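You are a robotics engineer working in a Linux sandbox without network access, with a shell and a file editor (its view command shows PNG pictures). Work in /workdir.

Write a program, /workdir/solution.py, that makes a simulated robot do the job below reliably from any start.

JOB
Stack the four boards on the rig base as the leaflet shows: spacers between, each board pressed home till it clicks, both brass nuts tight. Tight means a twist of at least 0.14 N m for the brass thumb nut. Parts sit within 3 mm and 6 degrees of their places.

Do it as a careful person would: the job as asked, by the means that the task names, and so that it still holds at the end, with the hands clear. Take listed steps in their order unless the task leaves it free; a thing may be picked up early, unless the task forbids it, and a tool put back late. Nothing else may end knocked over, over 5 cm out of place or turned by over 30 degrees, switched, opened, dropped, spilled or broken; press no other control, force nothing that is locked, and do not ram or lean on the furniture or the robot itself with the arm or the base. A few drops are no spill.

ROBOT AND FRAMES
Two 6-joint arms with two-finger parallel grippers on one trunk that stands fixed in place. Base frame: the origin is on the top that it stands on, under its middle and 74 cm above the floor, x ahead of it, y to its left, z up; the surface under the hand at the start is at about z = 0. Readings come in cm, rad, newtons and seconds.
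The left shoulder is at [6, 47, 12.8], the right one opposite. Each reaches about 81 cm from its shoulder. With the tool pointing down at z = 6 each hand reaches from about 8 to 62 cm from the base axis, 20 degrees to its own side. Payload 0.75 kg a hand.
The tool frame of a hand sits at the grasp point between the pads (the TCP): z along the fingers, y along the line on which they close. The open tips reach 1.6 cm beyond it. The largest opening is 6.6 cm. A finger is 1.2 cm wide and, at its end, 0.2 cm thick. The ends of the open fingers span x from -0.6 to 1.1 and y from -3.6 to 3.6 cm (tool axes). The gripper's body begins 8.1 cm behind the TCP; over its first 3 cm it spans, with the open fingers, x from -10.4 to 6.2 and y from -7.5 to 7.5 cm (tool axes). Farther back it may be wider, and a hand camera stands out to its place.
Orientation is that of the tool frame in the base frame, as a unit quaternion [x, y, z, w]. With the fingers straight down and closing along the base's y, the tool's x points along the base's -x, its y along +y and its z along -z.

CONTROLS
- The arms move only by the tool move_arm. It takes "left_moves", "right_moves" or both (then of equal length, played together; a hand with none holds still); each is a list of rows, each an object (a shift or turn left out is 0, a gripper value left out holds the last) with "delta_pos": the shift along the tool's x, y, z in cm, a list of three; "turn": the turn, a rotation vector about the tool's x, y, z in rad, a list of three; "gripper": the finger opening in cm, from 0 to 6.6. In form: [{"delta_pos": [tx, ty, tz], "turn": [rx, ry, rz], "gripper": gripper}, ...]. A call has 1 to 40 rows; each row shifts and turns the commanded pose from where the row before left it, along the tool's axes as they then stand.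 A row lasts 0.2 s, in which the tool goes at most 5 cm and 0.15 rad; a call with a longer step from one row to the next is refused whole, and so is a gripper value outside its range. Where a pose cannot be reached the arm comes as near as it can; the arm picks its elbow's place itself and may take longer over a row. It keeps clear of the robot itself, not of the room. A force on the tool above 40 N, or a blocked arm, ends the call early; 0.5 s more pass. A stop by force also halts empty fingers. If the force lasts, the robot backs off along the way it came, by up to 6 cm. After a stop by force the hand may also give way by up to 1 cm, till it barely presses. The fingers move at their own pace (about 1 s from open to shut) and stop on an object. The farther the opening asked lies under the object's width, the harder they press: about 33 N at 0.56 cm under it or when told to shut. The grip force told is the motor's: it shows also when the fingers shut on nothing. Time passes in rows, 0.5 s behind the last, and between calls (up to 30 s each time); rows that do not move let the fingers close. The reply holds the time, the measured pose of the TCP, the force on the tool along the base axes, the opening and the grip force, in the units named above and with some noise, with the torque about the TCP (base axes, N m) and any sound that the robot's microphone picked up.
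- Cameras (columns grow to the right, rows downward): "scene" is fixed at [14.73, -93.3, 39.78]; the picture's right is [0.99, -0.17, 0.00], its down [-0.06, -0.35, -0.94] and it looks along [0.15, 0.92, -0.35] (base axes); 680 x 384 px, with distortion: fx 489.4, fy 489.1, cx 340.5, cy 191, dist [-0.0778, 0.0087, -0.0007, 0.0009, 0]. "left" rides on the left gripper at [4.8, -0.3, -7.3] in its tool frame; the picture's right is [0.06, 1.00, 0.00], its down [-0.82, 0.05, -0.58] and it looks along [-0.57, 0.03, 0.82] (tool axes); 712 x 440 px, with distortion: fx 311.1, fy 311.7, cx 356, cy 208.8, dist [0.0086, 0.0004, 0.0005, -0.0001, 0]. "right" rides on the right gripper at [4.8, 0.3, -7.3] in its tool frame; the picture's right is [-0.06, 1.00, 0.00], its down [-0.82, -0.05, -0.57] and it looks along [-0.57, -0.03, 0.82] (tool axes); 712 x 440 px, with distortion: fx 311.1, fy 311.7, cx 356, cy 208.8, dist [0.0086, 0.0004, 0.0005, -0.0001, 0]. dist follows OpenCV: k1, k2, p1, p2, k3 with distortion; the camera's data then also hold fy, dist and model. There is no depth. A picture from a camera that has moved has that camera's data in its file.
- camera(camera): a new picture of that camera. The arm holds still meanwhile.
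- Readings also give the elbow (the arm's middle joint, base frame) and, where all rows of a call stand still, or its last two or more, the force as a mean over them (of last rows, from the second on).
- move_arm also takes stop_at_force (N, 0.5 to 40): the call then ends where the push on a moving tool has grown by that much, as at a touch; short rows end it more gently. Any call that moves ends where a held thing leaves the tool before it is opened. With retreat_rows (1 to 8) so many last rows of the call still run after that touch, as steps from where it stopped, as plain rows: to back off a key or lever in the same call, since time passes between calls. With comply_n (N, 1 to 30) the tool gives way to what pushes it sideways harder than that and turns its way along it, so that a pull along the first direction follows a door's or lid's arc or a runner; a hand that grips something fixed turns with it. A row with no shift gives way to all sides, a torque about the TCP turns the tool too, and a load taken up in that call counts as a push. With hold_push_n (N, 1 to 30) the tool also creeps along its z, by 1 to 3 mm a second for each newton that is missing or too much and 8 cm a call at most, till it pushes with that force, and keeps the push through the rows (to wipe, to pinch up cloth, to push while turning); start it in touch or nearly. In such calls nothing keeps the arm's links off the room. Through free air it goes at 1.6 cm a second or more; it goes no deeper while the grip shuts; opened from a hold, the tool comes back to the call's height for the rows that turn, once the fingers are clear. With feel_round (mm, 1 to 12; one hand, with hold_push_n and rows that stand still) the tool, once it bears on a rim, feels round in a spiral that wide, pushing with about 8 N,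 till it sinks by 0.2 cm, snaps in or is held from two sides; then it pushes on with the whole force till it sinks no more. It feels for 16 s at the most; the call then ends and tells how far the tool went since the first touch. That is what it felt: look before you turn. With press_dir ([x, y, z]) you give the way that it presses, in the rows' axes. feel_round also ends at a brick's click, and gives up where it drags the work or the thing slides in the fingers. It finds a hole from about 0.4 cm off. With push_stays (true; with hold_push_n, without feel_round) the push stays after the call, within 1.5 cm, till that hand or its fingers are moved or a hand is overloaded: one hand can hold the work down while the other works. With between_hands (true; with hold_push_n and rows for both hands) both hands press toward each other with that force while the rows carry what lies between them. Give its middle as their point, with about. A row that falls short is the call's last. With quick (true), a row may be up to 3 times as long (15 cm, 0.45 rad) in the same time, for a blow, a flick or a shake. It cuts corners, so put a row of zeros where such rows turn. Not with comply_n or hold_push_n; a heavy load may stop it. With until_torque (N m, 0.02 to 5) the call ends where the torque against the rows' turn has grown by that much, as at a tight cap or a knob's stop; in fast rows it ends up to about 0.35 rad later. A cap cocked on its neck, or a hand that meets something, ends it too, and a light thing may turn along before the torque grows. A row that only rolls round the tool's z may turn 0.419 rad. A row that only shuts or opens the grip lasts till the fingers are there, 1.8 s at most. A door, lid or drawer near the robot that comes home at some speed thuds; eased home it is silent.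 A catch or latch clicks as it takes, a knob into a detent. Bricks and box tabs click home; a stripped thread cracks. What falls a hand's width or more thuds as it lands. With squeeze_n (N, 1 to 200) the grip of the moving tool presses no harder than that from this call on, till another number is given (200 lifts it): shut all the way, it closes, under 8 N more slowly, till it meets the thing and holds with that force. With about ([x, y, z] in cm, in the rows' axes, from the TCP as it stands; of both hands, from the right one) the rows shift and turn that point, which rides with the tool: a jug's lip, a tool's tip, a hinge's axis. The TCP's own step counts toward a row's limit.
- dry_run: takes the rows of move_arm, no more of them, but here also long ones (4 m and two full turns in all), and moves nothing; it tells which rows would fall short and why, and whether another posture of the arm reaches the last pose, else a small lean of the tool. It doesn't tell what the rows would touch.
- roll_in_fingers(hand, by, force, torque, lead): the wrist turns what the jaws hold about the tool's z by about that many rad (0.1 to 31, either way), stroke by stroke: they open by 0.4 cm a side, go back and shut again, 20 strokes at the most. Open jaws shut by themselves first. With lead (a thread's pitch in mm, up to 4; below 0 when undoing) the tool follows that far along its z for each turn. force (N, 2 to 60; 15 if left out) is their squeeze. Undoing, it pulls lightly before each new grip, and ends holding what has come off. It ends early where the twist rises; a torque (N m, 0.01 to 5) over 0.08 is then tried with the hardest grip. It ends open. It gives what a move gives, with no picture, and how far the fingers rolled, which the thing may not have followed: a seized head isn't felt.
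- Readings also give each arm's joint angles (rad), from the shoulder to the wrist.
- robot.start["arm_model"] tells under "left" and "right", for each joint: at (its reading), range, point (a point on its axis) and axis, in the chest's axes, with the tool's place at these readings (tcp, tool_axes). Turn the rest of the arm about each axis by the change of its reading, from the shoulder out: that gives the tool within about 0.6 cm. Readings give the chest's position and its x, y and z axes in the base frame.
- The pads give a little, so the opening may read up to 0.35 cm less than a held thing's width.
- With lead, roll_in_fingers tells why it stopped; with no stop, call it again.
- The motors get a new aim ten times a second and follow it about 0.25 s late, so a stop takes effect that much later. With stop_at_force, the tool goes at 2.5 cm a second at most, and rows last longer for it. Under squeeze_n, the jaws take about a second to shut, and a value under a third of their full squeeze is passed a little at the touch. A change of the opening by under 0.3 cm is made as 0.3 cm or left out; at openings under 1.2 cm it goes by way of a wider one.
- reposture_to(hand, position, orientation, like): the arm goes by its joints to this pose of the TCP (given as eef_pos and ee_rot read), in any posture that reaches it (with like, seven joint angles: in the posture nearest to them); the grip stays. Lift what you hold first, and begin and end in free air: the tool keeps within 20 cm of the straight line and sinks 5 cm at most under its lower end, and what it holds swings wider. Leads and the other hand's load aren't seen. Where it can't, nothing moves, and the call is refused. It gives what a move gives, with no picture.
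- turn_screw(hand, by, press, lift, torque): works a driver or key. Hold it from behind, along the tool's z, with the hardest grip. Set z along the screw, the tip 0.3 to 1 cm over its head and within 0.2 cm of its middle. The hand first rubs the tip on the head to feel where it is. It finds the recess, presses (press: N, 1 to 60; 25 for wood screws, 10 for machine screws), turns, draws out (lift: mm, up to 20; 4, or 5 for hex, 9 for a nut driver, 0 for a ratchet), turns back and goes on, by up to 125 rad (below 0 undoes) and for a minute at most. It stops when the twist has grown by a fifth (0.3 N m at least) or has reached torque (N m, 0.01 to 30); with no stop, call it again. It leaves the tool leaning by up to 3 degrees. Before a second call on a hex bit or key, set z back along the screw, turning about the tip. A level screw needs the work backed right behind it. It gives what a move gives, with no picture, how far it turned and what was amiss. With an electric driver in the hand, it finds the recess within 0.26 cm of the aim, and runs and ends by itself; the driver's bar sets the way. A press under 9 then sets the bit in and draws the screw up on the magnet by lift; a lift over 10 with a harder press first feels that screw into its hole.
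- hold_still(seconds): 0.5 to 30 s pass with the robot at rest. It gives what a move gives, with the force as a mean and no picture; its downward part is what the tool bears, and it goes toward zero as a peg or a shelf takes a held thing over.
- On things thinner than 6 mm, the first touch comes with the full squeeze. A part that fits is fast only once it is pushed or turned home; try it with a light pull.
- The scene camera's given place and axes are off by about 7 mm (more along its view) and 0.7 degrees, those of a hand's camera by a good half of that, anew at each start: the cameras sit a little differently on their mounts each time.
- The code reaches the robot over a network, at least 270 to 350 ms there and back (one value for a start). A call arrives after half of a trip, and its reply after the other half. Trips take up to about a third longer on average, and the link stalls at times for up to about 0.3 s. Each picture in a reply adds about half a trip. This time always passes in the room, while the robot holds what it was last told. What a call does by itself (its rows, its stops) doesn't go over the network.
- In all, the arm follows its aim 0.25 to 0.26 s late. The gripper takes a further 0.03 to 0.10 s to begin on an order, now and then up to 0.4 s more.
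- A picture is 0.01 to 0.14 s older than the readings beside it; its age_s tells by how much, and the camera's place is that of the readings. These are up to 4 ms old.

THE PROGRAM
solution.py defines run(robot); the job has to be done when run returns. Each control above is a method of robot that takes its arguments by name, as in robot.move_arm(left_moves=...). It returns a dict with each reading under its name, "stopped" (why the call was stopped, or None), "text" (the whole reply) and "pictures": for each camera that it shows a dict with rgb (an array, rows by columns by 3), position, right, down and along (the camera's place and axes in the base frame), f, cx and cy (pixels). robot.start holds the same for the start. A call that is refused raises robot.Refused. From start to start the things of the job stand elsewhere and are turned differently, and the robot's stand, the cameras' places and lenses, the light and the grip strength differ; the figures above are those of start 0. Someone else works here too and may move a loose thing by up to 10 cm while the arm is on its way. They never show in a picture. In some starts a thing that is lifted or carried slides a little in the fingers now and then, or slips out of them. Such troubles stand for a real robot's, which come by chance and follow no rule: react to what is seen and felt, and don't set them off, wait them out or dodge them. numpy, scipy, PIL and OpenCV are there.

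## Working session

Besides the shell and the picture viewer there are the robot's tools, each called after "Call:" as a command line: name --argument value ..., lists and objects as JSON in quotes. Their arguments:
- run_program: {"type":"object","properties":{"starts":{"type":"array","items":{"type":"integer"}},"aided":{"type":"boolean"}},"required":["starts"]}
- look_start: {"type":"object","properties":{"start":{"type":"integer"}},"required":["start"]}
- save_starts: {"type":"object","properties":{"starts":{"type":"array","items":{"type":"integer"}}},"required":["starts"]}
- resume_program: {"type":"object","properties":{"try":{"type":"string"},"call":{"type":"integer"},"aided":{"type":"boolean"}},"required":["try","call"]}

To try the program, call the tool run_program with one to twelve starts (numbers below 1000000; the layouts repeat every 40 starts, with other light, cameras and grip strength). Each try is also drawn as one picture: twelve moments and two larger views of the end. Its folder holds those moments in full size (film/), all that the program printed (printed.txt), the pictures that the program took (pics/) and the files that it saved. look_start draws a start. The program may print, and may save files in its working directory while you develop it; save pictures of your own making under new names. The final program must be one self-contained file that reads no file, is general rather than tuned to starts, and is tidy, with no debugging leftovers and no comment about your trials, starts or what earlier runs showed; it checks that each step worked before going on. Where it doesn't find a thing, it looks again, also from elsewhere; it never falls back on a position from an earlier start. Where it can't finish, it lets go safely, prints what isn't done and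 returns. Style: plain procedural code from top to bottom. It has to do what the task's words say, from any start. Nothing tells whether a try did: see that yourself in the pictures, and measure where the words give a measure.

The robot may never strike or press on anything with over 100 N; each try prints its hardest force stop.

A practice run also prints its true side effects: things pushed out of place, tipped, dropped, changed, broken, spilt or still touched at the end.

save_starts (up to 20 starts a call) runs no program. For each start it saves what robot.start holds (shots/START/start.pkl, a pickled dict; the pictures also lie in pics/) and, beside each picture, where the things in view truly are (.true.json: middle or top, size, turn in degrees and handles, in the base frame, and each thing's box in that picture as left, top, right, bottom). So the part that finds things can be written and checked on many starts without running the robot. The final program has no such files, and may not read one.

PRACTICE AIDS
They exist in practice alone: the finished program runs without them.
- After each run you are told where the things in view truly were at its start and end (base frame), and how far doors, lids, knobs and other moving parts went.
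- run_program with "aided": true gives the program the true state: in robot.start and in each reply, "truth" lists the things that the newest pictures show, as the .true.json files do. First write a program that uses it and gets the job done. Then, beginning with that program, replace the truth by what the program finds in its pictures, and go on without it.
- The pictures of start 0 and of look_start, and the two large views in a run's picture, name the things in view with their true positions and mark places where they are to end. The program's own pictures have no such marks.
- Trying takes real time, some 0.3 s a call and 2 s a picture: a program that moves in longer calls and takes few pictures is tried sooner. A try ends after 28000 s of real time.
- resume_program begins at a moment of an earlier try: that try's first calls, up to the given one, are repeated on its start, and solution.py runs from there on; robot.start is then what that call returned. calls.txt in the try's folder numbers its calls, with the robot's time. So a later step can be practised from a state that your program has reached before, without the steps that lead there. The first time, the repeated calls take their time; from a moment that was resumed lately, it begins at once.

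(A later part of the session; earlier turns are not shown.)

```bash
cd /workdir; cat src/b_edges.py
```

```text
# ---------------------------------------------------------------- pictures and outlines

def project(view, camera, points):
    local = carry(inverse(camera), points)
    depth = np.maximum(local[..., 2], 0.5)
    x, y = local[..., 0] / depth, local[..., 1] / depth
    k1, k2, p1, p2, k3 = view["dist"]
    r2 = np.minimum(x * x + y * y, 9.0)
    gain = 1 + r2 * (k1 + r2 * (k2 + r2 * k3))
    return np.stack([view["f"] * (x * gain + 2 * p1 * x * y + p2 * (r2 + 2 * x * x)) + view["cx"],
                     view["fy"] * (y * gain + p1 * (r2 + 2 * y * y) + 2 * p2 * x * y) + view["cy"]], -1)


def sample(image, pixels, method=cv2.INTER_LINEAR):
    pixels = np.atleast_2d(pixels).astype(np.float32)
    pixels = pixels[None] if pixels.ndim == 2 else pixels
    return cv2.remap(image, pixels[..., 0], pixels[..., 1], method)


# An outline has one row for each edge point: place, direction along the edge, direction outward,
# the colour mix that falls outward (zeros: any change of colour), and how far lower the edge shows where
# its side faces the camera.

def side(a, b, outward, mix, count, drop=0.0):
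    a, b = np.array(a, float), np.array(b, float)
    rest = np.r_[(b - a) / np.linalg.norm(b - a), outward, mix, drop]
    return np.c_[np.linspace(a, b, count), np.tile(rest, (count, 1))]


def rectangle(half, z, mix, drop=0.0):
    (hx, hy), sides = half, []
    for s in (-1, 1):
        sides.append(side([s * hx, 0.4 - hy, z], [s * hx, hy - 0.4, z], s * X, mix, 28, drop))
        sides.append(side([0.4 - hx, s * hy, z], [hx - 0.4, s * hy, z], s * Y, mix, 18, drop))
    return np.vstack(sides)


def circle(centre, radius, mix, count):
    angle = np.arange(count) * 2 * np.pi / count
    outward = np.c_[np.cos(angle), np.sin(angle), 0 * angle]
    return np.c_[centre + radius * outward, np.cross(Z, outward), outward, np.tile(np.r_[mix, 0], (count, 1))]


GREY = np.ones(3) / 3
COLOUR_MIX = {"green": [-0.7, 0.7, 0], "red": [0.7, -0.7, 0], "blue": [-0.7, 0, 0.7], "white": GREY}
RING_MIX = {"green": [0.8, 0.2, 0], "red": [0, 0.8, 0.2], "blue": [0.7, 0.3, -0.3], "white": [0.5, 0.5, -1.2]}


def rig_outline(plate=True):
    screws = [circle(np.multiply(SCREW_AT, [sx, sy, 1]), SCREW_R, GREY, 10) for sx in (-1, 1) for sy in (-1, 1)]
    return np.vstack([rectangle(RIG_HALF, RIG_TOP, -GREY, 0.07)] + plate * [rectangle(PLATE_HALF, PLATE_TOP, GREY, 0.09)] + screws)


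def board_outline(colour):
    edge = rectangle(BOARD_HALF, 0, COLOUR_MIX[colour], 0.025)
    beside_header = (np.abs(edge[:, 6]) > 0.5) & (np.abs(edge[:, 1]) < np.where(edge[:, 0] > 0, 2.8, 1.5))
    rings = [circle([HOLE_X, s * HOLE_Y, 0], RING_R, RING_MIX[colour], 20) for s in (-1, 1)]
    holes = [circle([HOLE_X, s * HOLE_Y, 0], HOLE_R, -GREY, 10) for s in (-1, 1)]
    return np.vstack([edge[~beside_header]] + rings + holes)


def round_outline(kind):
    top = ROUND[kind]["high"] * Z
    return np.vstack([circle(top, ROUND[kind]["r"], np.zeros(3), 36), circle(top, ROUND[kind]["bore"], -GREY, 12)])


def fallen_outline(kind, eye):
    """The contour and the bore of a spacer or of a nut's head, about its middle, as a camera at eye sees them."""
    size = ROUND[kind]
    half, edges = (size["high"] - size["hem"]) / 2, []
    for s in (-1, 1):
        rim, flank = circle(s * half * Z, size["r"], np.zeros(3), 24), s * np.cross(Z, eye) / np.hypot(*eye[:2])
        edges.append(rim[(rim[:, 6:8] @ eye[:2] > size["r"]) != (s * eye[2] > half)])
        edges.append(side(size["r"] * flank - 0.7 * half * Z, size["r"] * flank + 0.7 * half * Z, flank, np.zeros(3), 7))
        if s * eye[2] > 0.4 * np.linalg.norm(eye) and (s > 0 or kind == "spacer"):
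            edges.append(circle(s * half * Z, size["bore"], -GREY, 10))
    return np.vstack(edges)


def find_edges(view, camera, outline, place, reach):
    """Seek each outline point across its edge. Gives the points (in the outline's frame), their pixels,
    the edges' normals in the picture, and how many points were in view."""
    points = outline[:, :3].copy()
    facing = ((carry(inverse(place), camera[:3, 3]) - points) * outline[:, 6:9]).sum(1) > 0
    points[:, 2] -= facing * outline[:, 12]
    eye = inverse(place) @ camera
    pixel = project(view, eye, points)
    along = project(view, eye, points + 0.01 * outline[:, 3:6]) - pixel
    along /= np.linalg.norm(along, axis=1)[:, None] + 1e-12
    normal = along[:, ::-1] * [1, -1]
    normal *= np.sign((normal * (project(view, eye, points + 0.01 * outline[:, 6:9]) - pixel)).sum(1))[:, None]
    offsets = np.arange(-reach - 1, reach + 1.01, 0.25)
    track = pixel[:, None] + normal[:, None] * offsets[:, None]
    profile = sum(sample(view["rgb"], track + k * along[:, None], cv2.INTER_CUBIC) for k in (-1, 0, 1)) / 3
    change, mix = profile[:, :-6] - profile[:, 6:], outline[:, None, 9:12]
    fall = np.where(mix.any(2), (change * mix).sum(2), np.linalg.norm(change, axis=2))
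    best = fall[:, 1:-1].argmax(1) + 1
    before, peak, after = (fall[np.arange(len(fall)), best + k] for k in (-1, 0, 1))
    offset = offsets[best + 3] + 0.25 * np.clip((before - after) / (2 * (before - 2 * peak + after) - 1e-6), -1, 1)
    found = pixel + normal * offset[:, None]
    in_view = sample(view["clear"], pixel, cv2.INTER_NEAREST)[0] > 0
    good = in_view & (sample(view["clear"], found, cv2.INTER_NEAREST)[0] > 0) & (peak > 7) & (peak >= np.maximum(before, after))
    return points[good], found[good], normal[good], in_view.sum()


def fit_outline(view, camera, outline, place, slack, reaches):
    """Move an outline from place till it lies on the picture's edges; slack tells how far (cm, rad) it may
    go along and about each axis. Gives its pose, the share of its visible points that fit, their number, and
    the root of the information that the picture holds on a nudge of that pose."""
    slack = np.r_[np.maximum(slack, 1e-5), 0.3]
    state = np.zeros(7)  # the nudge, and by how many pixels bright areas bleed outward
    for reach in reaches:
        points, found, normal, in_view = find_edges(view, camera, outline, nudge(place, state[:6]), reach)
        if len(points) < 8:
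            return place, 0.0, 0, np.zeros((6, 6))
        bleed = edge_signs(outline, points)

        def misses(step):
            moved = carry(nudge(place, step[:6]), points)
            return ((project(view, camera, moved) - found) * normal).sum(1) + bleed * step[6]

        for _ in range(4):
            miss = misses(state)
            slope = np.stack([(misses(state + 1e-4 * e) - miss) / 1e-4 for e in np.eye(7)], 1)
            weight = 1 / (1 + (miss / (0.1 + reach / 5)) ** 2) ** 2 / 0.5 ** 2
            normal_matrix = slope.T @ (slope * weight[:, None])
            state = state - np.linalg.solve(normal_matrix + np.diag(slack ** -2), slope.T @ (miss * weight) + state / slack ** 2)
    fitting = int((np.abs(misses(state)) < 0.8).sum())
    normal_matrix[6, 6] += slack[6] ** -2
    information = normal_matrix[:6, :6] - np.outer(normal_matrix[:6, 6], normal_matrix[6, :6]) / normal_matrix[6, 6]
    values, vectors = np.linalg.eigh(information)
    return nudge(place, state[:6]), fitting / max(in_view, 1), fitting, (vectors * np.sqrt(np.maximum(values, 0))).T


def edge_signs(outline, points):
    nearest = np.abs(points[:, None, :2] - outline[None, :, :2]).sum(2).argmin(1)
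    return np.clip(outline[nearest, 9:12].sum(1), -1, 1)
```

```bash
cd /workdir; cat src/c_move.py
```

```text
# ---------------------------------------------------------------- moving

def correction(links, numbers):
    """The pose that takes a read tool pose to the true one: each joint has an offset and sags under its load."""
    T = np.eye(4)
    for axis, point, angle in zip(links[0], links[1], numbers[:6] + numbers[12:] * links[2]):
        turn = rot(axis * angle)
        T = T @ pose(point - turn @ point, turn)
    return T


def read_pose(reply, arm):
    return pose(reply[arm + "_eef_pos"], Rotation.from_quat(reply[arm + "_ee_rot"]).as_matrix())


def note(reply):
    S["reply"], S["opening"], S["read"] = reply, reply["right_opening"], read_pose(reply, "right")
    S["q"] = np.array(reply["right_joint angles"])[JOINTS]
    S["links"] = link_data(S["q"])
    S["clicks"] += "snap" in reply.get("heard", "")
    return reply


def tool():
    return correction(S["links"], S["numbers"]) @ S["read"]


def polar(T):
    """Bearing and distance from the shoulder, height, and the hand's yaw as the wrist can reach it."""
    dx, dy = T[:2, 3] - S["shoulder"][:2]
    bearing = np.arctan2(dy, dx)
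    return np.array([bearing, np.hypot(dx, dy), T[2, 3], bearing + wrap(np.arctan2(-T[0, 1], T[1, 1]) - bearing)])


def joints_for(goal):
    """The joint readings at which the tool truly stands at goal, or None if it is out of reach."""
    bearing, _, _, yaw = polar(goal)
    q, limits = np.array([bearing, 0.3, 1.4, 0, 1.6, bearing - yaw]), np.array(S["arm"]["range"])[JOINTS]
    for _ in range(25):
        miss = gap(goal, correction(link_data(q), S["numbers"]) @ chain(q)[2])
        if np.abs(miss).max() < 1e-3:
            return q if (q > limits[:, 0] + 0.08).all() and (q < limits[:, 1] - 0.08).all() and q[2] > 0.3 else None
        step = np.linalg.lstsq(jacobian(q), miss, rcond=None)[0]
        q = q + step / max(1, 2 * np.abs(step).max())
    return None


def reachable(robot, goal):
    """Whether the arm can take this pose with some room to spare toward its own base."""
    q, bearing = joints_for(goal), polar(goal)[0]
    if q is None or polar(goal)[1] > 24:
        return q is not None
    outward, read = np.r_[np.cos(bearing), np.sin(bearing), 0, 0, 0, 0], chain(q)[2]
    rows = rows_along([S["read"], nudge(read, 8 * outward), nudge(read, -0.6 * outward)])
    return "fall short" not in robot.dry_run(right_moves=rows)["text"]


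def within_reach(goal):
    """The goal, leant outward about the fingertips as little as it takes to reach it."""
    bearing = polar(goal)[0]
    for lean in np.arange(0, 0.9, 0.08):
        leant = nudge(goal, np.r_[0, 0, 0, lean * np.sin(bearing), -lean * np.cos(bearing), 0])
        if joints_for(leant) is not None:
            return leant
    raise Failed("a place is out of reach")


def sweep(start, end, pace):
    """Poses from start to end, round the shoulder, at most pace cm apart and eased in and out."""
    a, b = polar(start), polar(end)
    upright = rot(-a[3] * Z) @ start[:3, :3]
    tilt = rotvec(rot(-b[3] * Z) @ end[:3, :3] @ upright.T)
    length = np.linalg.norm((b - a)[:3] * [max(a[1], b[1]), 1, 1])
    count = int(1.3 * max(length / pace, (abs(b[3] - a[3]) + np.linalg.norm(tilt)) / 0.14)) + 1
    poses = []
    for t in np.arange(1, count + 1) / count:
        t -= 0.28 * np.sin(2 * np.pi * t) / (2 * np.pi)
        bearing, distance, height, yaw = a + t * (b - a)
        place = S["shoulder"][:2] + distance * np.array([np.cos(bearing), np.sin(bearing)])
        poses.append(pose([*place, height], rot(yaw * Z) @ rot(t * tilt) @ upright))
    return poses


def rows_along(poses):
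    steps = [inverse(a) @ b for a, b in zip(poses, poses[1:])]
    return [{"delta_pos": step[:3, 3].tolist(), "turn": rotvec(step[:3, :3]).tolist()} for step in steps]


def holds(kind):
    return -0.45 < S["opening"] - 2 * (ROUND[kind]["r"] if kind in ROUND else BOARD_HALF[0]) < 0.2


def move(robot, rows, **options):
    reply = note(robot.move_arm(right_moves=rows, **options))
    if reply["stopped"]:
        S["aim"] = S["q"] + FRICTION * [0, 1, 0, 0, 0, 0]  # the command is now the measured pose, below which the arm sags
    if S["load"] and not holds(S["load"]):
        S["load"] = None
        raise Lost()
    return reply


def trail():
    """How far each joint still lags behind the angle at which it would come to rest."""
    return np.clip(S["aim"] - S["q"], -FRICTION, FRICTION)


def travel(robot, goals, pace=4.0, opening=None):
    """Go through these true poses, to within some millimetres. Tells whether it got there."""
    path, q, lag = [S["read"]], S["q"], trail()
    for goal in goals:
        before, q = q, joints_for(goal)
        if q is None:
            raise Failed("a place is out of reach")
        lag = np.clip(lag + q - before, -FRICTION, FRICTION)
        aim = nudge(inverse(correction(link_data(q), S["numbers"])) @ goal, jacobian(q) @ (lag - trail()))
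        path += sweep(path[-1], aim, pace)
    rows = rows_along(path) + [{}]
    if opening is not None:
        rows[0]["gripper"] = opening
    for first in range(0, len(rows), 40):
        reply = move(robot, rows[first:first + 40])
        if reply["stopped"] or "out of reach" in reply["text"]:
            return False
    S["aim"] = S["q"] + lag
    return True


def fly(robot, goal, opening=None):
    """Go to a true pose by way of a height at which the hand and its load clear the rods."""
    for _ in range(2):
        way = [within_reach(lifted(T, SAFE - T[2, 3])) for T in (tool(), goal) if T[2, 3] < SAFE - 0.5]
        if travel(robot, way + [goal], opening=opening):
            return
    raise Failed("the arm was stopped on its way")


def creep(robot, goal, pace=1.5, **options):
    """A short, straight move to a true pose, with allowance for the friction in each joint that turns about."""
    before, slopes = S["q"], jacobian(S["q"])
    ahead = link_data(before + np.clip(np.linalg.solve(slopes, gap(goal, tool())), -0.4, 0.4))
    step = gap(inverse(correction(ahead, S["numbers"])) @ goal, S["read"])
    change = np.linalg.solve(slopes, step)
    lag = np.where(np.abs(change) > 0.0006, np.sign(change) * FRICTION, trail())
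    step = step + slopes @ (lag - trail())
    count = int(max(np.linalg.norm(step[:3]) / pace, np.linalg.norm(step[3:]) / 0.08)) + 1
    reply = move(robot, rows_along([nudge(S["read"], step * k / count) for k in range(count + 1)]) + [{}], **options)
    if not reply["stopped"]:
        S["aim"] = lag + np.where((S["q"] - before) * np.sign(change) > 0.002, S["q"], before + change)
    return reply


def settle(robot, goal, within, tries=8):
    """Creep to a true pose till the hand is about that near to it sideways."""
    for k in range(tries):
        miss = gap(goal, tool())
        if np.hypot(*miss[:2]) < within + 0.015 * k and abs(miss[2]) < 0.2:
            return
        creep(robot, goal)


def press_down(robot, force, rows=3, **options):
    """Sink straight down till the hand pushes with this force."""
    return move(robot, [{}] * rows, hold_push_n=force, press_dir=(-S["read"][2, :3]).tolist(), **options)


def set_fingers(robot, opening):
    S["load"] = None
    return move(robot, [{"gripper": opening}])


def park_left_arm(robot):
    for _ in range(3):
        here = read_pose(S["reply"], "left")
        if here[1, 3] > 33:
            return
        aside = gap(hand([28, 42, max(here[2, 3], 23)]), here)
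        note(robot.move_arm(left_moves=rows_along([nudge(here, aside * t) for t in np.linspace(0, 1, 22)])))
    raise Failed("the left arm could not be moved aside")


# ---------------------------------------------------------------- looking

def true_camera(view, numbers):
    return correction(view["links"], numbers) @ view["given"] @ inverse(S["mount"]) @ nudge(S["mount"], numbers[6:12])


def clear_of_fingers(view, margin):
    clear = np.zeros(view["rgb"].shape[:2], np.uint8)
    clear[4:-4, 4:-4] = 1
    for s in (-1, 1):
        corners = project(view, nudge(S["mount"], S["numbers"][6:12]), (FINGER + view["opening"] / 2 * Y) * [1, s, 1])
        hull = cv2.convexHull(np.vstack([corners, [view["cx"] + s * 1500, 1500]]).astype(np.int32))
        cv2.fillConvexPoly(clear, hull, 0)
        cv2.polylines(clear, [hull], True, 0, 2 * margin)
    return clear


def given_camera(picture):
    u, _, vt = np.linalg.svd(np.stack([picture["right"], picture["down"], picture["along"]], 1))
    return pose(picture["position"], u @ vt)


def look(robot):
    reply = robot.camera(camera="right")
    S["clicks"] += "snap" in reply.get("heard", "")
    view = dict(reply["pictures"]["right"])
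    view.update(rgb=view["rgb"].astype(np.float32), given=given_camera(view), links=S["links"], opening=S["opening"])
    view["camera"] = true_camera(view, S["numbers"])
    view["tool"] = correction(S["links"], S["numbers"]) @ view["given"] @ inverse(S["mount"])
    view["clear"] = clear_of_fingers(view, 5 if S["calibrated"] else 22)
    return view


def top_view(view, height, scale, centre=None, half=30.0):
    """The picture as seen from straight above on the plane at this height, with scale px to the cm.
    Gives it (rows along x, columns along y), where it is valid, and the x and y of its first pixel."""
    camera = view["camera"]
    centre = camera[:2, 3] + 0.35 * half * camera[:2, 2] if centre is None else np.array(centre[:2])
    steps = np.arange(-half, half, 1 / scale)
    grid = np.stack(np.meshgrid(centre[0] + steps, centre[1] + steps, [height], indexing="ij"), -1)[:, :, 0]
    pixels, rays = project(view, camera, grid), grid - camera[:3, 3]
    steep = -rays[..., 2] > 0.62 * np.linalg.norm(rays, axis=-1)
    valid = (sample(view["clear"], pixels, cv2.INTER_NEAREST) > 0) & steep & (rays @ camera[:3, 2] > 1)
    return sample(view["rgb"], pixels), valid, centre - half


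def peaks(score, count, spacing):
    tops = np.argwhere((score >= cv2.dilate(score, np.ones((spacing, spacing)))) & (score > 0))
    return tops[np.argsort(-score[tuple(tops.T)])[:count]]


def box_filter(image, half, yaw, scale):
    """The mean of the image over a rectangle of this half size (cm) and yaw, about each pixel."""
    n = int(np.hypot(*half) * scale) + 1
    x, y = np.mgrid[-n:n + 1, -n:n + 1] / scale
    along, across = x * np.cos(yaw) + y * np.sin(yaw), y * np.cos(yaw) - x * np.sin(yaw)
    kernel = ((np.abs(along) <= half[0]) & (np.abs(across) <= half[1])).astype(np.float32)
    return cv2.filter2D(image, -1, kernel / kernel.sum(), borderType=cv2.BORDER_CONSTANT)


def seek_rectangle(image, valid, corner, scale, half, rim, count):
    """The likeliest places (x, y, yaw) of a rectangle in which the image is higher than in a rim round it."""
    both, wide = np.dstack([image * valid, valid]).astype(np.float32), np.add(half, rim)
    share, yaws, scores = np.prod(half) / np.prod(wide), np.radians(np.arange(-90, 90, 10)), []
    for yaw in yaws:
        inner = box_filter(both, half, yaw, scale)
        outer = (box_filter(both, wide, yaw, scale) - share * inner) / (1 - share)
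        contrast = inner[..., 0] / (inner[..., 1] + 0.02) - outer[..., 0] / (outer[..., 1] + 0.02)
        scores.append(contrast * np.clip(2 * np.minimum(inner[..., 1], outer[..., 1]) - 0.7, 0, 1))
    best = np.max(scores, 0).astype(np.float32)
    return [(*(corner + top / scale), yaws[np.argmax([s[tuple(top)] for s in scores])])
            for top in peaks(best, count, int(4 * scale) + 1)]


# ---------------------------------------------------------------- the rig and the calibration

def looking_at(place, height, yaw, lean=0.0, ahead=0.38):
    """The hand pose at this height whose camera sees the place at an angle ahead of the fingers' direction."""
    T = hand([0, 0, height], yaw, lean)
    eye, ray = carry(T, S["mount"][:3, 3] + S["numbers"][6:9]), T[:3, :3] @ [-np.sin(ahead), 0, np.cos(ahead)]
    T[:2, 3] = (place - eye - ray * (place[2] - eye[2]) / ray[2])[:2]
    return T


def look_down_on(robot, place):
    """A picture from above of a place on the table and its surroundings, as steep as the arm's reach allows."""
    bearing = polar(pose(place))[0]
    for height, lean, ahead in [(24, 0, 0.2), (20, 0, 0.2), (18, -0.2, 0.3), (20, 0.1, 0.3), (17, 0.2, 0.3), (15, 0.35, 0.3), (15, 0.5, 0.35)]:
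        goal = looking_at(place, height, bearing, lean, ahead)
        if reachable(robot, goal):
            break
    fly(robot, within_reach(goal), OPEN)
    return look(robot)


def find_rig(view):
    """The black board in its pale frame, without help from the calibration."""
    image, valid, corner = top_view(view, RIG_TOP, 4)
    fits = [fit_outline(view, view["camera"], rig_outline(), flat(x, y, yaw + turn), [1, 1, 1.5, 0.05, 0.05, 0.1],
                        (10, 7, 5, 3, 2, 2))
            for x, y, yaw in seek_rectangle(-image.max(2), valid, corner, 4, RIG_HALF, 1.0, 3) for turn in (-0.06, 0.06)]
    return max((fit for fit in fits if fit[1] > 0.6 and fit[2] > 90), key=lambda fit: fit[2], default=None)


def add_sighting(view, fit, kind):
    """Keep a fit for the calibration. The rig stands in one place; of a board only height and tilt are known."""
    arm = np.eye(6)
    arm[:3, 3:] = -np.cross(np.eye(3), fit[0][:3, 3] - view["camera"][:3, 3])
    spread = np.linalg.inv(fit[3].T @ fit[3] + 1e-3 * np.eye(6)) + arm @ np.diag([0.02 ** 2] * 3 + [0.0008 ** 2] * 3) @ arm.T
    spread += np.diag(np.square([0, 0, 0.02, 0.005, 0.005, 0] if kind == "rig" else [10, 10, 0.05, 0.008, 0.008, 1]))
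    S["sightings"].append(dict(links=view["links"], given=view["given"], seen=inverse(view["camera"]) @ fit[0], kind=kind,
                               weight=np.linalg.cholesky(np.linalg.inv(spread)).T))


def fit_calibration():
    def misses(unknowns):
        rows = [unknowns[:18] / NUMBER_SPREAD]
        for sighting in S["sightings"]:
            seen = true_camera(sighting, unknowns[:18]) @ sighting["seen"]
            known = flat(*unknowns[18:]) if sighting["kind"] == "rig" else flat(*seen[:2, 3], yaw_of(seen), BOARD_LYING)
            rows.append(sighting["weight"] @ gap(seen, known))
        return np.concatenate(rows)

    start = np.r_[S["numbers"], S["rig"][:2, 3], yaw_of(S["rig"])]
    best = least_squares(misses, start, loss="soft_l1", x_scale=np.r_[NUMBER_SPREAD, 0.3, 0.3, 0.02], max_nfev=15).x
    S["numbers"], S["rig"] = best[:18], flat(*best[18:])


def calibrate(robot):
    """Find the rig, then look at it from all sides and fit the joints' offsets and the camera's place."""
    for x, y in [(33, -20), (33, -8), (33, -32), (42, -20), (24, -20), (42, -8), (42, -32), (24, -8), (24, -32), (33, 4)]:
        fly(robot, within_reach(looking_at(np.array([x, y, 0.0]), 24, 0, ahead=0.3)), OPEN)
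        note(robot.hold_still(seconds=4))
        view = look(robot)
        fit = find_rig(view)
        if fit:
            break
    else:
        raise Failed("the rig base was not found")
    S["rig"], views = flat(*fit[0][:2, 3], yaw_of(fit[0])), [view]
    add_sighting(view, fit, "rig")
    fit_calibration()
    for height, yaw, lean in [(15, 0, 0), (14, 0.1, 0.45), (14, -0.8, 0.2), (14, -1.6, 0.4), (14, -1.6, -0.2), (14, 0, -0.4),
                              (14, 0.8, 0), (14, 1.6, 0.5), (14, 1.6, -0.1), (14, 2.6, 0), (14, 1.6, -0.5), (26, 0.8, -0.1)]:
        goal = looking_at(carry(S["rig"], RIG_TOP * Z), height, yaw, lean)
        if joints_for(goal) is None:
            continue
        fly(robot, goal)
        view = look(robot)
        views.append(view)
        fit = fit_outline(view, view["camera"], rig_outline(), S["rig"], [0.7, 0.7, 0.7, 0.04, 0.04, 0.05], (12, 8, 5, 3, 2, 2))
        fit = fit if fit[1] > 0.6 and fit[2] > 60 else find_rig(view)
        if fit:
            fit = (nudge(fit[0], np.r_[0, 0, 0, 0, 0, np.pi]), *fit[1:]) if fit[0][:3, 0] @ S["rig"][:3, 0] < 0 else fit
            add_sighting(view, fit, "rig")
            fit_calibration()
    if len(S["sightings"]) < 6:
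        raise Failed("the rig base was not seen well enough")
    S["calibrated"] = True
    for view in views:
        view["camera"] = true_camera(view, S["numbers"])
        view["clear"] = clear_of_fingers(view, 5)
    return views


def begin(robot):
    start = robot.start
    S.clear()
    S.update(arm=start["arm_model"]["right"], chest=pose(np.round(start["chest position"], 1), np.array(start["chest axes"]).T),
             numbers=np.zeros(18), sightings=[], calibrated=False, parts=[], missed=[], level=0, load=None, clicks=0)
    S["shoulder"] = carry(S["chest"], S["arm"]["point"][1])
    note(start)
    S["aim"], S["mount"] = S["q"], inverse(S["read"]) @ given_camera(start["pictures"]["right"])
```

```bash
cd /workdir; cat src/d_find.py
```

```text
# ---------------------------------------------------------------- finding the loose parts

def round_about(image, radius):
    """The image as seen from each pixel in eight directions, radius px away."""
    shifts = [np.float32([[1, 0, radius * np.cos(a)], [0, 1, radius * np.sin(a)]]) for a in np.arange(8) * np.pi / 4]
    return np.stack([cv2.warpAffine(image, shift, image.shape[1::-1], borderMode=cv2.BORDER_REPLICATE) for shift in shifts])


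def seek_holes(view, height, centre, half):
    """The x and y of the darkest small holes at this height, and how dark each is against its rim."""
    scale = 10
    image, valid, corner = top_view(view, height, scale, centre, half)
    image = cv2.GaussianBlur(np.log(image[..., :2].mean(2) + 12), (0, 0), 1.0)
    depth = (np.sort(round_about(image, 0.44 * scale), 0)[:3].mean(0) - image) * cv2.erode(valid.astype(np.uint8), np.ones((11, 11)))
    tops = peaks(depth - 0.08, 70, scale + 1)
    return corner + tops / scale, depth[tuple(tops.T)]


def colours_at(view, points):
    pixels = project(view, view["camera"], points)
    return sample(view["rgb"], pixels)[0][sample(view["clear"], pixels, cv2.INTER_NEAREST)[0] > 0]


def seek_round(view, kind, centre=None, half=26.0):
    """Spacers or nuts that stand on the table: a list of (pose, how well it fits)."""
    size, found = ROUND[kind], []
    for (x, y), depth in zip(*seek_holes(view, size["high"], centre, half)):
        face, beyond = (np.log(12 + colours_at(view, circle([x, y, size["high"]], size["r"] + d, GREY, 12)[:, :3]))
                        for d in (-0.17, 0.2))
        if min(len(face), len(beyond)) < 12:
            continue
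        golden, paler = np.median(face[:, 0] - face[:, 2]), np.sort((face - beyond)[:, 2])
        if kind == "spacer":
            rim = 2 * paler[5] * (golden < 0.55)
        else:
            rim = np.sort(np.linalg.norm(face - beyond, axis=1))[3] * (golden > 0.6 or paler[3] > 0.15)
        if rim > 0.08:
            place, share, _, _ = fit_outline(view, view["camera"], round_outline(kind), flat(x, y, 0),
                                             [0.2, 0.2, 0, 0, 0, 0], (3, 2, 1.5))
            if share > 0.45:
                found.append((place, share * np.sqrt(min(depth, 4 * rim) * min(depth, rim))))
    return found


def colour_names(view, points):
    return ["white" if rgb.min() > 0.55 * rgb.max() else ["red", "green", "blue"][rgb.argmax()]
            for rgb in colours_at(view, points) if rgb.max() > 35 and np.ptp(rgb) + rgb.max() > 75]


def colour_of(view, board):
    """The colour of a board at this pose, or None if its face there is not of one colour."""
    names = colour_names(view, carry(board, [[x, y, 0] for x in (-1.6, 0.3, 2.4) for y in (-4.6, -3.4, 3.4, 4.6)]))
    return next((name for name in ORDER if names.count(name) >= 7), None)


def seek_boards(view, centre=None, half=26.0):
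    """The boards that lie on the table, found by their two holes: a fit for each colour in view."""
    holes, fits = seek_holes(view, BOARD_LYING, centre, half)[0], {}
    guesses = [(part["place"], (12, 8)) for part in S["parts"] if part["kind"] in ORDER and centre is not None]
    for a, b in np.argwhere(np.abs(np.linalg.norm(holes[:, None] - holes, axis=2) - 2 * HOLE_Y) < 0.25):
        dx, dy = holes[b] - holes[a]
        guesses.append((flat(*(holes[a] + holes[b]) / 2, np.arctan2(-dx, dy), BOARD_LYING) @ pose(-HOLE_X * X), ()))
    for place, reaches in guesses:
        colour = None if on_rig(place) else colour_of(view, place)
        if colour:
            fit = fit_outline(view, view["camera"], board_outline(colour), place, [0.2, 0.2, 0.15, 0.01, 0.01, 0.03], (*reaches, 5, 3, 2, 2))
            if fit[1] > 0.75 and fit[2] > max(70, fits[colour][2] if colour in fits else 0):
                fits[colour] = fit
    return fits


def on_rig(place):
    return (np.abs(carry(inverse(S["rig"]), place[:3, 3])[:2]) < PLATE_HALF).all()


def note_parts(view, centre=None, half=26.0):
    """Enter what this picture shows on the table in the list of loose parts, and give those entries."""
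    seen = [dict(kind=colour, place=flat(*fit[0][:2, 3], yaw_of(fit[0]), BOARD_LYING), score=1.0, fit=fit)
            for colour, fit in seek_boards(view, centre, half).items() if colour not in ORDER[:S["level"]]]
    S["parts"] = [part for part in S["parts"] if part["kind"] not in [board["kind"] for board in seen]] + seen
    for kind in ROUND:
        for place, score in seek_round(view, kind, centre, half):
            if score > (0.27 if centre is None else 0.12) and not on_rig(place):
                seen.append(dict(kind=kind, place=place, score=score))
                S["parts"] = [part for part in S["parts"] if part["kind"] != kind or apart(part, place) > 0.5] + seen[-1:]
    covers = [part for part in S["parts"] if part["kind"] != "spacer"]
    S["parts"] = [part for part in S["parts"] if part["kind"] in ORDER or
                  all(apart(cover, part["place"]) > 0 for cover in covers if cover["kind"] != part["kind"])]
    return [part for part in seen if any(part is kept for kept in S["parts"])]


def apart(part, place):
    """How far a place lies outside a part's footprint."""
    x, y, _ = np.abs(carry(inverse(part["place"]), place[:3, 3]))
    if part["kind"] in ROUND:
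        return np.hypot(x, y) - ROUND[part["kind"]]["r"]
    half = PLATE_HALF if part["kind"] == "rig" else BOARD_HALF
    return max(x - half[0], y - half[1])


def seek_fallen(view, kind, centre, half):
    """A spacer or nut that lies on its side or askew: the pose of its middle, or None."""
    size, scale, fits = ROUND[kind], 6, []
    image, valid, corner = top_view(view, size["r"], scale, centre, half)
    image = cv2.GaussianBlur(np.log(image + 12), (0, 0), 0.35 * size["r"] * scale)
    contrast = image - round_about(image, (size["r"] + 0.75) * scale)
    contrast = contrast[..., 2] if kind == "spacer" else np.linalg.norm(contrast, axis=3) * (image[..., 0] - image[..., 2] > 0.6)
    score = np.sort(contrast, 0)[1] * cv2.erode(valid.astype(np.uint8), np.ones((2 * scale + 1,) * 2)) - 0.05
    spots = [flat(*(corner + top / scale), 0) for top in peaks(score, 30, 2 * scale + 1)]
    for spot in [spot for spot in spots if not on_rig(spot) and all(apart(part, spot) > 0.4 for part in S["parts"])][:4]:
        for tilt in size["tilts"]:
            height = 0.93 * size["r"] * np.sin(tilt) + (size["high"] - size["hem"]) / 2 * np.cos(tilt)
            for heading in np.arange(0, np.pi if kind == "spacer" else 2 * np.pi, np.pi / 8):
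                place = spot @ flat(0, 0, heading, height) @ pose(axes=rot(tilt * Y))
                outline = fallen_outline(kind, carry(inverse(place), view["camera"][:3, 3]))
                fits.append(fit_outline(view, view["camera"], outline, place, [0.3, 0.3, 0, 0, 0, 0.2], (6, 4, 3, 2)))
    best = max(fits, key=lambda fit: fit[1], default=None)
    trace("fallen", best and best[1], best and best[0][:3, 3], best and best[0][:3, 2])
    return best[0] if best and best[1] > 0.55 else None


def known(kind):
    return [part for part in S["parts"] if part["kind"] == kind]


def survey(robot):
    """Look over the table till all the parts are known."""
    for place in TABLE:
        if len(known("spacer")) >= 2 * len(ORDER) and len(known("nut")) >= 2 and all(map(known, ORDER)):
            return
        note_parts(look_down_on(robot, place))
```

```bash
cd /workdir; cat src/e_job.py
```

```text
# ---------------------------------------------------------------- picking up

def grip_of(kind):
    """Where a part is taken: a point in the tool's frame, the same in the part's, and the fingers' opening."""
    if kind == "spacer":
        return np.array([0.45, 0, 0.95]), 1.0 * Z, 2.5
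    if kind == "nut":
        return np.array([0.4, 0, 0.9]), 1.25 * Z, 3.8
    return np.array([0.4, 0, 0.9]), -0.08 * Z, OPEN


def grasp_pose(part, yaw, lean):
    in_tool, in_part, _ = grip_of(part["kind"])
    return hand(carry(part["place"], in_part), yaw, lean) @ pose(-in_tool)


def close_look(part, yaw, lean):
    """The hand pose from which a part is measured just before it is taken."""
    height, ahead = (7.0, 0.25) if part["kind"] in ROUND else (8.5, 0.46)
    return looking_at(carry(part["place"], grip_of(part["kind"])[1]), height, yaw, lean, ahead)


def finger_room(part, yaw):
    """How far the open fingertips stay from the part's neighbours."""
    others = [other for other in S["parts"] if other is not part] + [dict(kind="rig", place=S["rig"])]
    reach = grip_of(part["kind"])[2] / 2
    spots = [flat(*part["place"][:2, 3], yaw) @ pose([x, s * (reach + y), 0]) for s in (-1, 1) for x in (-0.8, 0.8) for y in (0, 0.9)]
    return min(apart(other, spot) for other in others for spot in spots)


def hand_room(T, opening):
    """How far the fingers, the gripper's body and its camera stay from the stack and its rods."""
    finger = np.concatenate([np.linspace(FINGER[0], [x, 3.6, -5.5], 5) for x in (-2.9, 0, 2.3)]) + opening / 2 * Y
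    body = [[x, y, -8.1] for x in (-2.9, 2.4) for y in (0, 2.5, 5, 7.5)] + [[6.2, 1, -6.8], [4, 1, -6.8], [-7, 2.5, -10], [-10.4, 2.5, -10]]
    points = carry(inverse(S["rig"]) @ T, np.concatenate([np.vstack([finger, body]) * [1, s, 1] for s in (-1, 1)]))
    top = ROD_TOP + (1.2 if S["level"] == len(ORDER) else 0)
    return (np.abs(points) - [*RIG_HALF, top]).max(1).min()


def choose_grasp(robot, part):
    """The hand's yaw and lean for a part: upright if it can reach, and clear of the neighbours and the stack."""
    (bearing, distance, _, _), opening = polar(part["place"]), grip_of(part["kind"])[2]
    if part["kind"] in ROUND:
        yaws = bearing + np.arange(-2.6, 2.61, 0.2)
    else:
        yaws = yaw_of(part["place"]) + np.array([1, -1]) * np.pi / 2
    options = []
    for yaw in yaws:
        crowding = 8 * max(0, 0.7 - finger_room(part, yaw)) + (0.2 if distance > 17 else 6) * abs(wrap(yaw - bearing))
        for lean in np.arange(-0.5, 0.71, 0.1):
            room = min(hand_room(T(part, yaw, lean), opening) for T in (grasp_pose, close_look))
            options.append((crowding + 4 * max(0, 1.2 - room) + 6 * abs(lean), yaw, lean))
    for _, yaw, lean in sorted(options):
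        grasp = grasp_pose(part, yaw, lean)
        if reachable(robot, grasp) and reachable(robot, lifted(grasp, 2.5)):
            return yaw, lean
    raise Failed(f"the {part['kind']} lies out of reach")


def stand_up(robot, kind, place):
    """Take a fallen spacer or nut with the hand leant one way, and set it down with the hand leant the other way."""
    opening = grip_of(kind)[2] + 0.3
    fly(robot, within_reach(looking_at(place[:3, 3], 8, polar(place)[0], 0, 0.25)), opening)
    place = seek_fallen(look(robot), kind, place[:3, 3], 4)
    if place is None:
        return
    heading, swing = np.arctan2(place[1, 2], place[0, 2]), min(np.arccos(place[2, 2]) / 2, 0.6)
    grip, middle = pose([-0.42, 0, -1.2 if kind == "spacer" else -0.8]), (ROUND[kind]["high"] + ROUND[kind]["hem"]) / 2
    ways = [(heading, -swing), (heading + np.pi, swing)] + [(heading, swing), (heading + np.pi, -swing)] * (kind == "spacer")
    ways = [(hand(place[:3, 3], yaw, lean) @ grip, hand([*place[:2, 3], middle + 0.2], yaw, -lean) @ grip) for yaw, lean in ways]
    for grasp, upright in sorted(ways, key=lambda way: abs(polar(way[0])[3] - polar(way[0])[0])):
        if all(hand_room(T, opening) > 0.5 and reachable(robot, T) and reachable(robot, lifted(T, 3)) for T in (grasp, upright)):
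            travel(robot, [lifted(grasp, 3)])
            if grasp_at(robot, grasp, kind):
                travel(robot, [lifted(grasp, 2.5), lifted(upright, 2.5)], 2.0)
                settle(robot, lifted(upright, 0.8), 0.3, 3)
                settle(robot, upright, 0.3, 2)
            set_fingers(robot, opening)
            creep(robot, lifted(tool(), 3))
            return


def next_part(robot, kind):
    """The part of this kind to take next. If none is known, seek it: first where parts went missing."""
    for place in S["missed"][::-1] + TABLE:
        for _ in range(4):
            if known(kind):
                boards = [part for part in S["parts"] if part["kind"] in ORDER]
                return min(known(kind), key=lambda part: (part["score"] < 0.4, min([apart(board, part["place"]) for board in boards], default=0)))
            view = look_down_on(robot, place)
            note_parts(view)
            fallen = seek_fallen(view, kind, place, 14) if kind in ROUND and not known(kind) else None
            if fallen is not None:
                stand_up(robot, kind, fallen)
            elif not known(kind):
                break
    raise Failed(f"no {kind} was found")


def forget(part):
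    S["parts"] = [other for other in S["parts"] if other is not part]


def grasp_at(robot, grasp, kind):
    """From just above, come down to this pose and shut the fingers. Tells whether they hold a part of this kind."""
    above = lifted(grasp, 1.6 if kind in ROUND else 2.2)
    travel(robot, [lifted(above, 0.3)])
    settle(robot, above, 0.1)
    creep(robot, grasp, 0.8, stop_at_force=25)
    settle(robot, grasp, 0.15, 1)
    set_fingers(robot, 0)
    return holds(kind)


def pick(robot, kind):
    """Take a part of this kind from the table. Gives its pose in the tool's frame."""
    opening = grip_of(kind)[2]
    for _ in range(8):
        part = next_part(robot, kind)
        yaw, lean = choose_grasp(robot, part)
        fly(robot, within_reach(close_look(part, yaw, lean)), opening)
        seen = note_parts(look(robot), part["place"][:3, 3], 12)
        forget(part)
        near = [other for other in seen if other["kind"] == kind and apart(other, part["place"]) < 0]
        if not near:
            S["missed"].append(part["place"][:3, 3])
            note_parts(look_down_on(robot, part["place"][:3, 3]))
            continue
        part = near[0]
        if finger_room(part, yaw) < 0.3 and finger_room(part, yaw) < finger_room(part, choose_grasp(robot, part)[0]) - 0.2:
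            continue
        if kind in ORDER:
            yaw = min(yaw_of(part["place"]) + np.array([1, -1]) * np.pi / 2, key=lambda other: abs(wrap(other - yaw)))
        if grasp_at(robot, grasp_pose(part, yaw, lean), kind):
            forget(part)
            S["load"], S["taken_at"] = kind, tool()
            held = inverse(tool()) @ (flat(*part["place"][:2, 3], yaw) if kind in ROUND else part["place"])
            held[1, 3] = 0
            creep(robot, lifted(tool(), 2.5))
            return held
        set_fingers(robot, opening)
        creep(robot, lifted(tool(), 2.5))
    raise Failed(f"the {kind} could not be picked up")


def put_back(robot):
    """Set the load down where it was taken."""
    opening = grip_of(S["load"])[2]
    fly(robot, lifted(S["taken_at"], 2))
    creep(robot, lifted(S["taken_at"], 0.1), 0.8, stop_at_force=20)
    set_fingers(robot, opening)
    S["missed"].append(tool()[:3, 3] * [1, 1, 0])
    creep(robot, lifted(tool(), 3))
    note_parts(look_down_on(robot, S["missed"][-1]))


# ---------------------------------------------------------------- the rig and the load, seen together

def hide(view, corners):
    cv2.fillConvexPoly(view["clear"], cv2.convexHull(project(view, view["camera"], corners).astype(np.int32)), 0)


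def box(half, low, high):
    return np.array([[x * half[0], y * half[1], z] for x in (-1, 1) for y in (-1, 1) for z in (low, high)])


def refit_rig(view, guess, held):
    """Fits of the rig near a guess, by those of its edges that neither the stack nor the load hides."""
    view = dict(view, clear=view["clear"].copy())
    if S["level"]:
        hide(view, carry(guess, box(np.add(BOARD_HALF, 0.1), RIG_TOP + LEVEL - 0.3, RIG_TOP + S["level"] * LEVEL + 0.5)))
    if S["load"]:
        size = ROUND.get(S["load"])
        hull = box([size["r"]] * 2, 0, size["high"]) if size else box(np.add(BOARD_HALF, 0.15), -1.2, HEADER_HIGH)
        hide(view, carry(view["tool"] @ held, hull))
    fits = [fit_outline(view, view["camera"], rig_outline(plate), guess, [0.5, 0.5, 0.1, 0, 0, 0.06], reaches)
            for plate in (True, False) for reaches in ((4, 3, 2, 2), (14, 9, 6, 4, 3, 2, 2))]
    trace("rig", [(round(float(f[1]), 2), f[2]) for f in fits], gap(max(fits, key=lambda fit: fit[2])[0], S["rig"]))
    return [fit for fit in fits if fit[1] > 0.6 and fit[2] > 35 or fit[1] > 0.8 and fit[2] > 20]


def track_rig(view, held=None, guesses=None):
    """Fit the rig anew, for it is light and shifts. Tells whether it was seen."""
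    fits = [fit for guess in guesses or [S["rig"]] for fit in refit_rig(view, guess, held)]
    if fits:
        place = max(fits, key=lambda fit: fit[2])[0]
        S["rig"] = flat(*place[:2, 3], yaw_of(place))
    return bool(fits)


def locate_rig(robot):
    """With an empty hand, find the rig again, also if it has been moved: by its dark base or its top board."""
    for shift in [(0, 0, 0), (-5, 8, 0), (-5, -8, 0), (5, 8, 0), (5, -8, 0)]:
        view = look_down_on(robot, S["rig"][:3, 3] + shift)
        image, valid, corner = top_view(view, RIG_TOP + S["level"] * LEVEL, 4, S["rig"][:3, 3], 20)
        image, half = (image @ COLOUR_MIX[ORDER[S["level"] - 1]], BOARD_HALF) if S["level"] else (-image.max(2), RIG_HALF)
        guesses = [flat(x, y, yaw_of(S["rig"]) + wrap(2 * (yaw - yaw_of(S["rig"]))) / 2)
                   for x, y, yaw in seek_rectangle(image, valid, corner, 4, half, 0.8, 4)]
        if track_rig(view, None, [S["rig"]] + guesses):
            return
    raise Failed("the rig base was not found again")


def held_outline(kind, eye):
    """The edges of a spacer or nut that show between the fingers to a camera at eye."""
    size = ROUND[kind]
    rim, hem = (circle(z * Z, size["r"], np.zeros(3), 48) for z in (size["high"], size["hem"]))
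    facing = rim[:, 6:8] @ eye[:2] / np.linalg.norm(eye[:2])
    bore = circle(size["high"] * Z, size["bore"], np.zeros(3), 12)
    return np.vstack([rim[np.abs(facing) > 0.55], hem[facing > 0.55], bore[:12 * (kind == "nut")]])


def track_load(view, held):
    """Fit the held part anew, for it may slide in the fingers. Gives its pose in the tool's frame, or None."""
    camera, kind = inverse(view["tool"]) @ view["camera"], S["load"]
    if kind in ORDER:
        fits = [fit_outline(view, camera, board_outline(kind), held, [0.5, 0.1, 0.3, 0.04, 0.15, 0.04], (14, 9, 6, 4, 3, 2, 2))]
    else:
        outline = held_outline(kind, carry(inverse(held), camera[:3, 3]))
        fits = [fit_outline(view, camera, outline, pose(shift * X) @ held, [0.3, 0.1, 0.05, 0.01, 0.03, 0], (4, 3, 2, 2))
                for shift in np.arange(-0.6, 0.61, 0.15)]
    place, share, count, _ = max(fits, key=lambda fit: fit[2])
    trace("load", share, count, gap(place, held))
    return place if share > 0.5 else None
```

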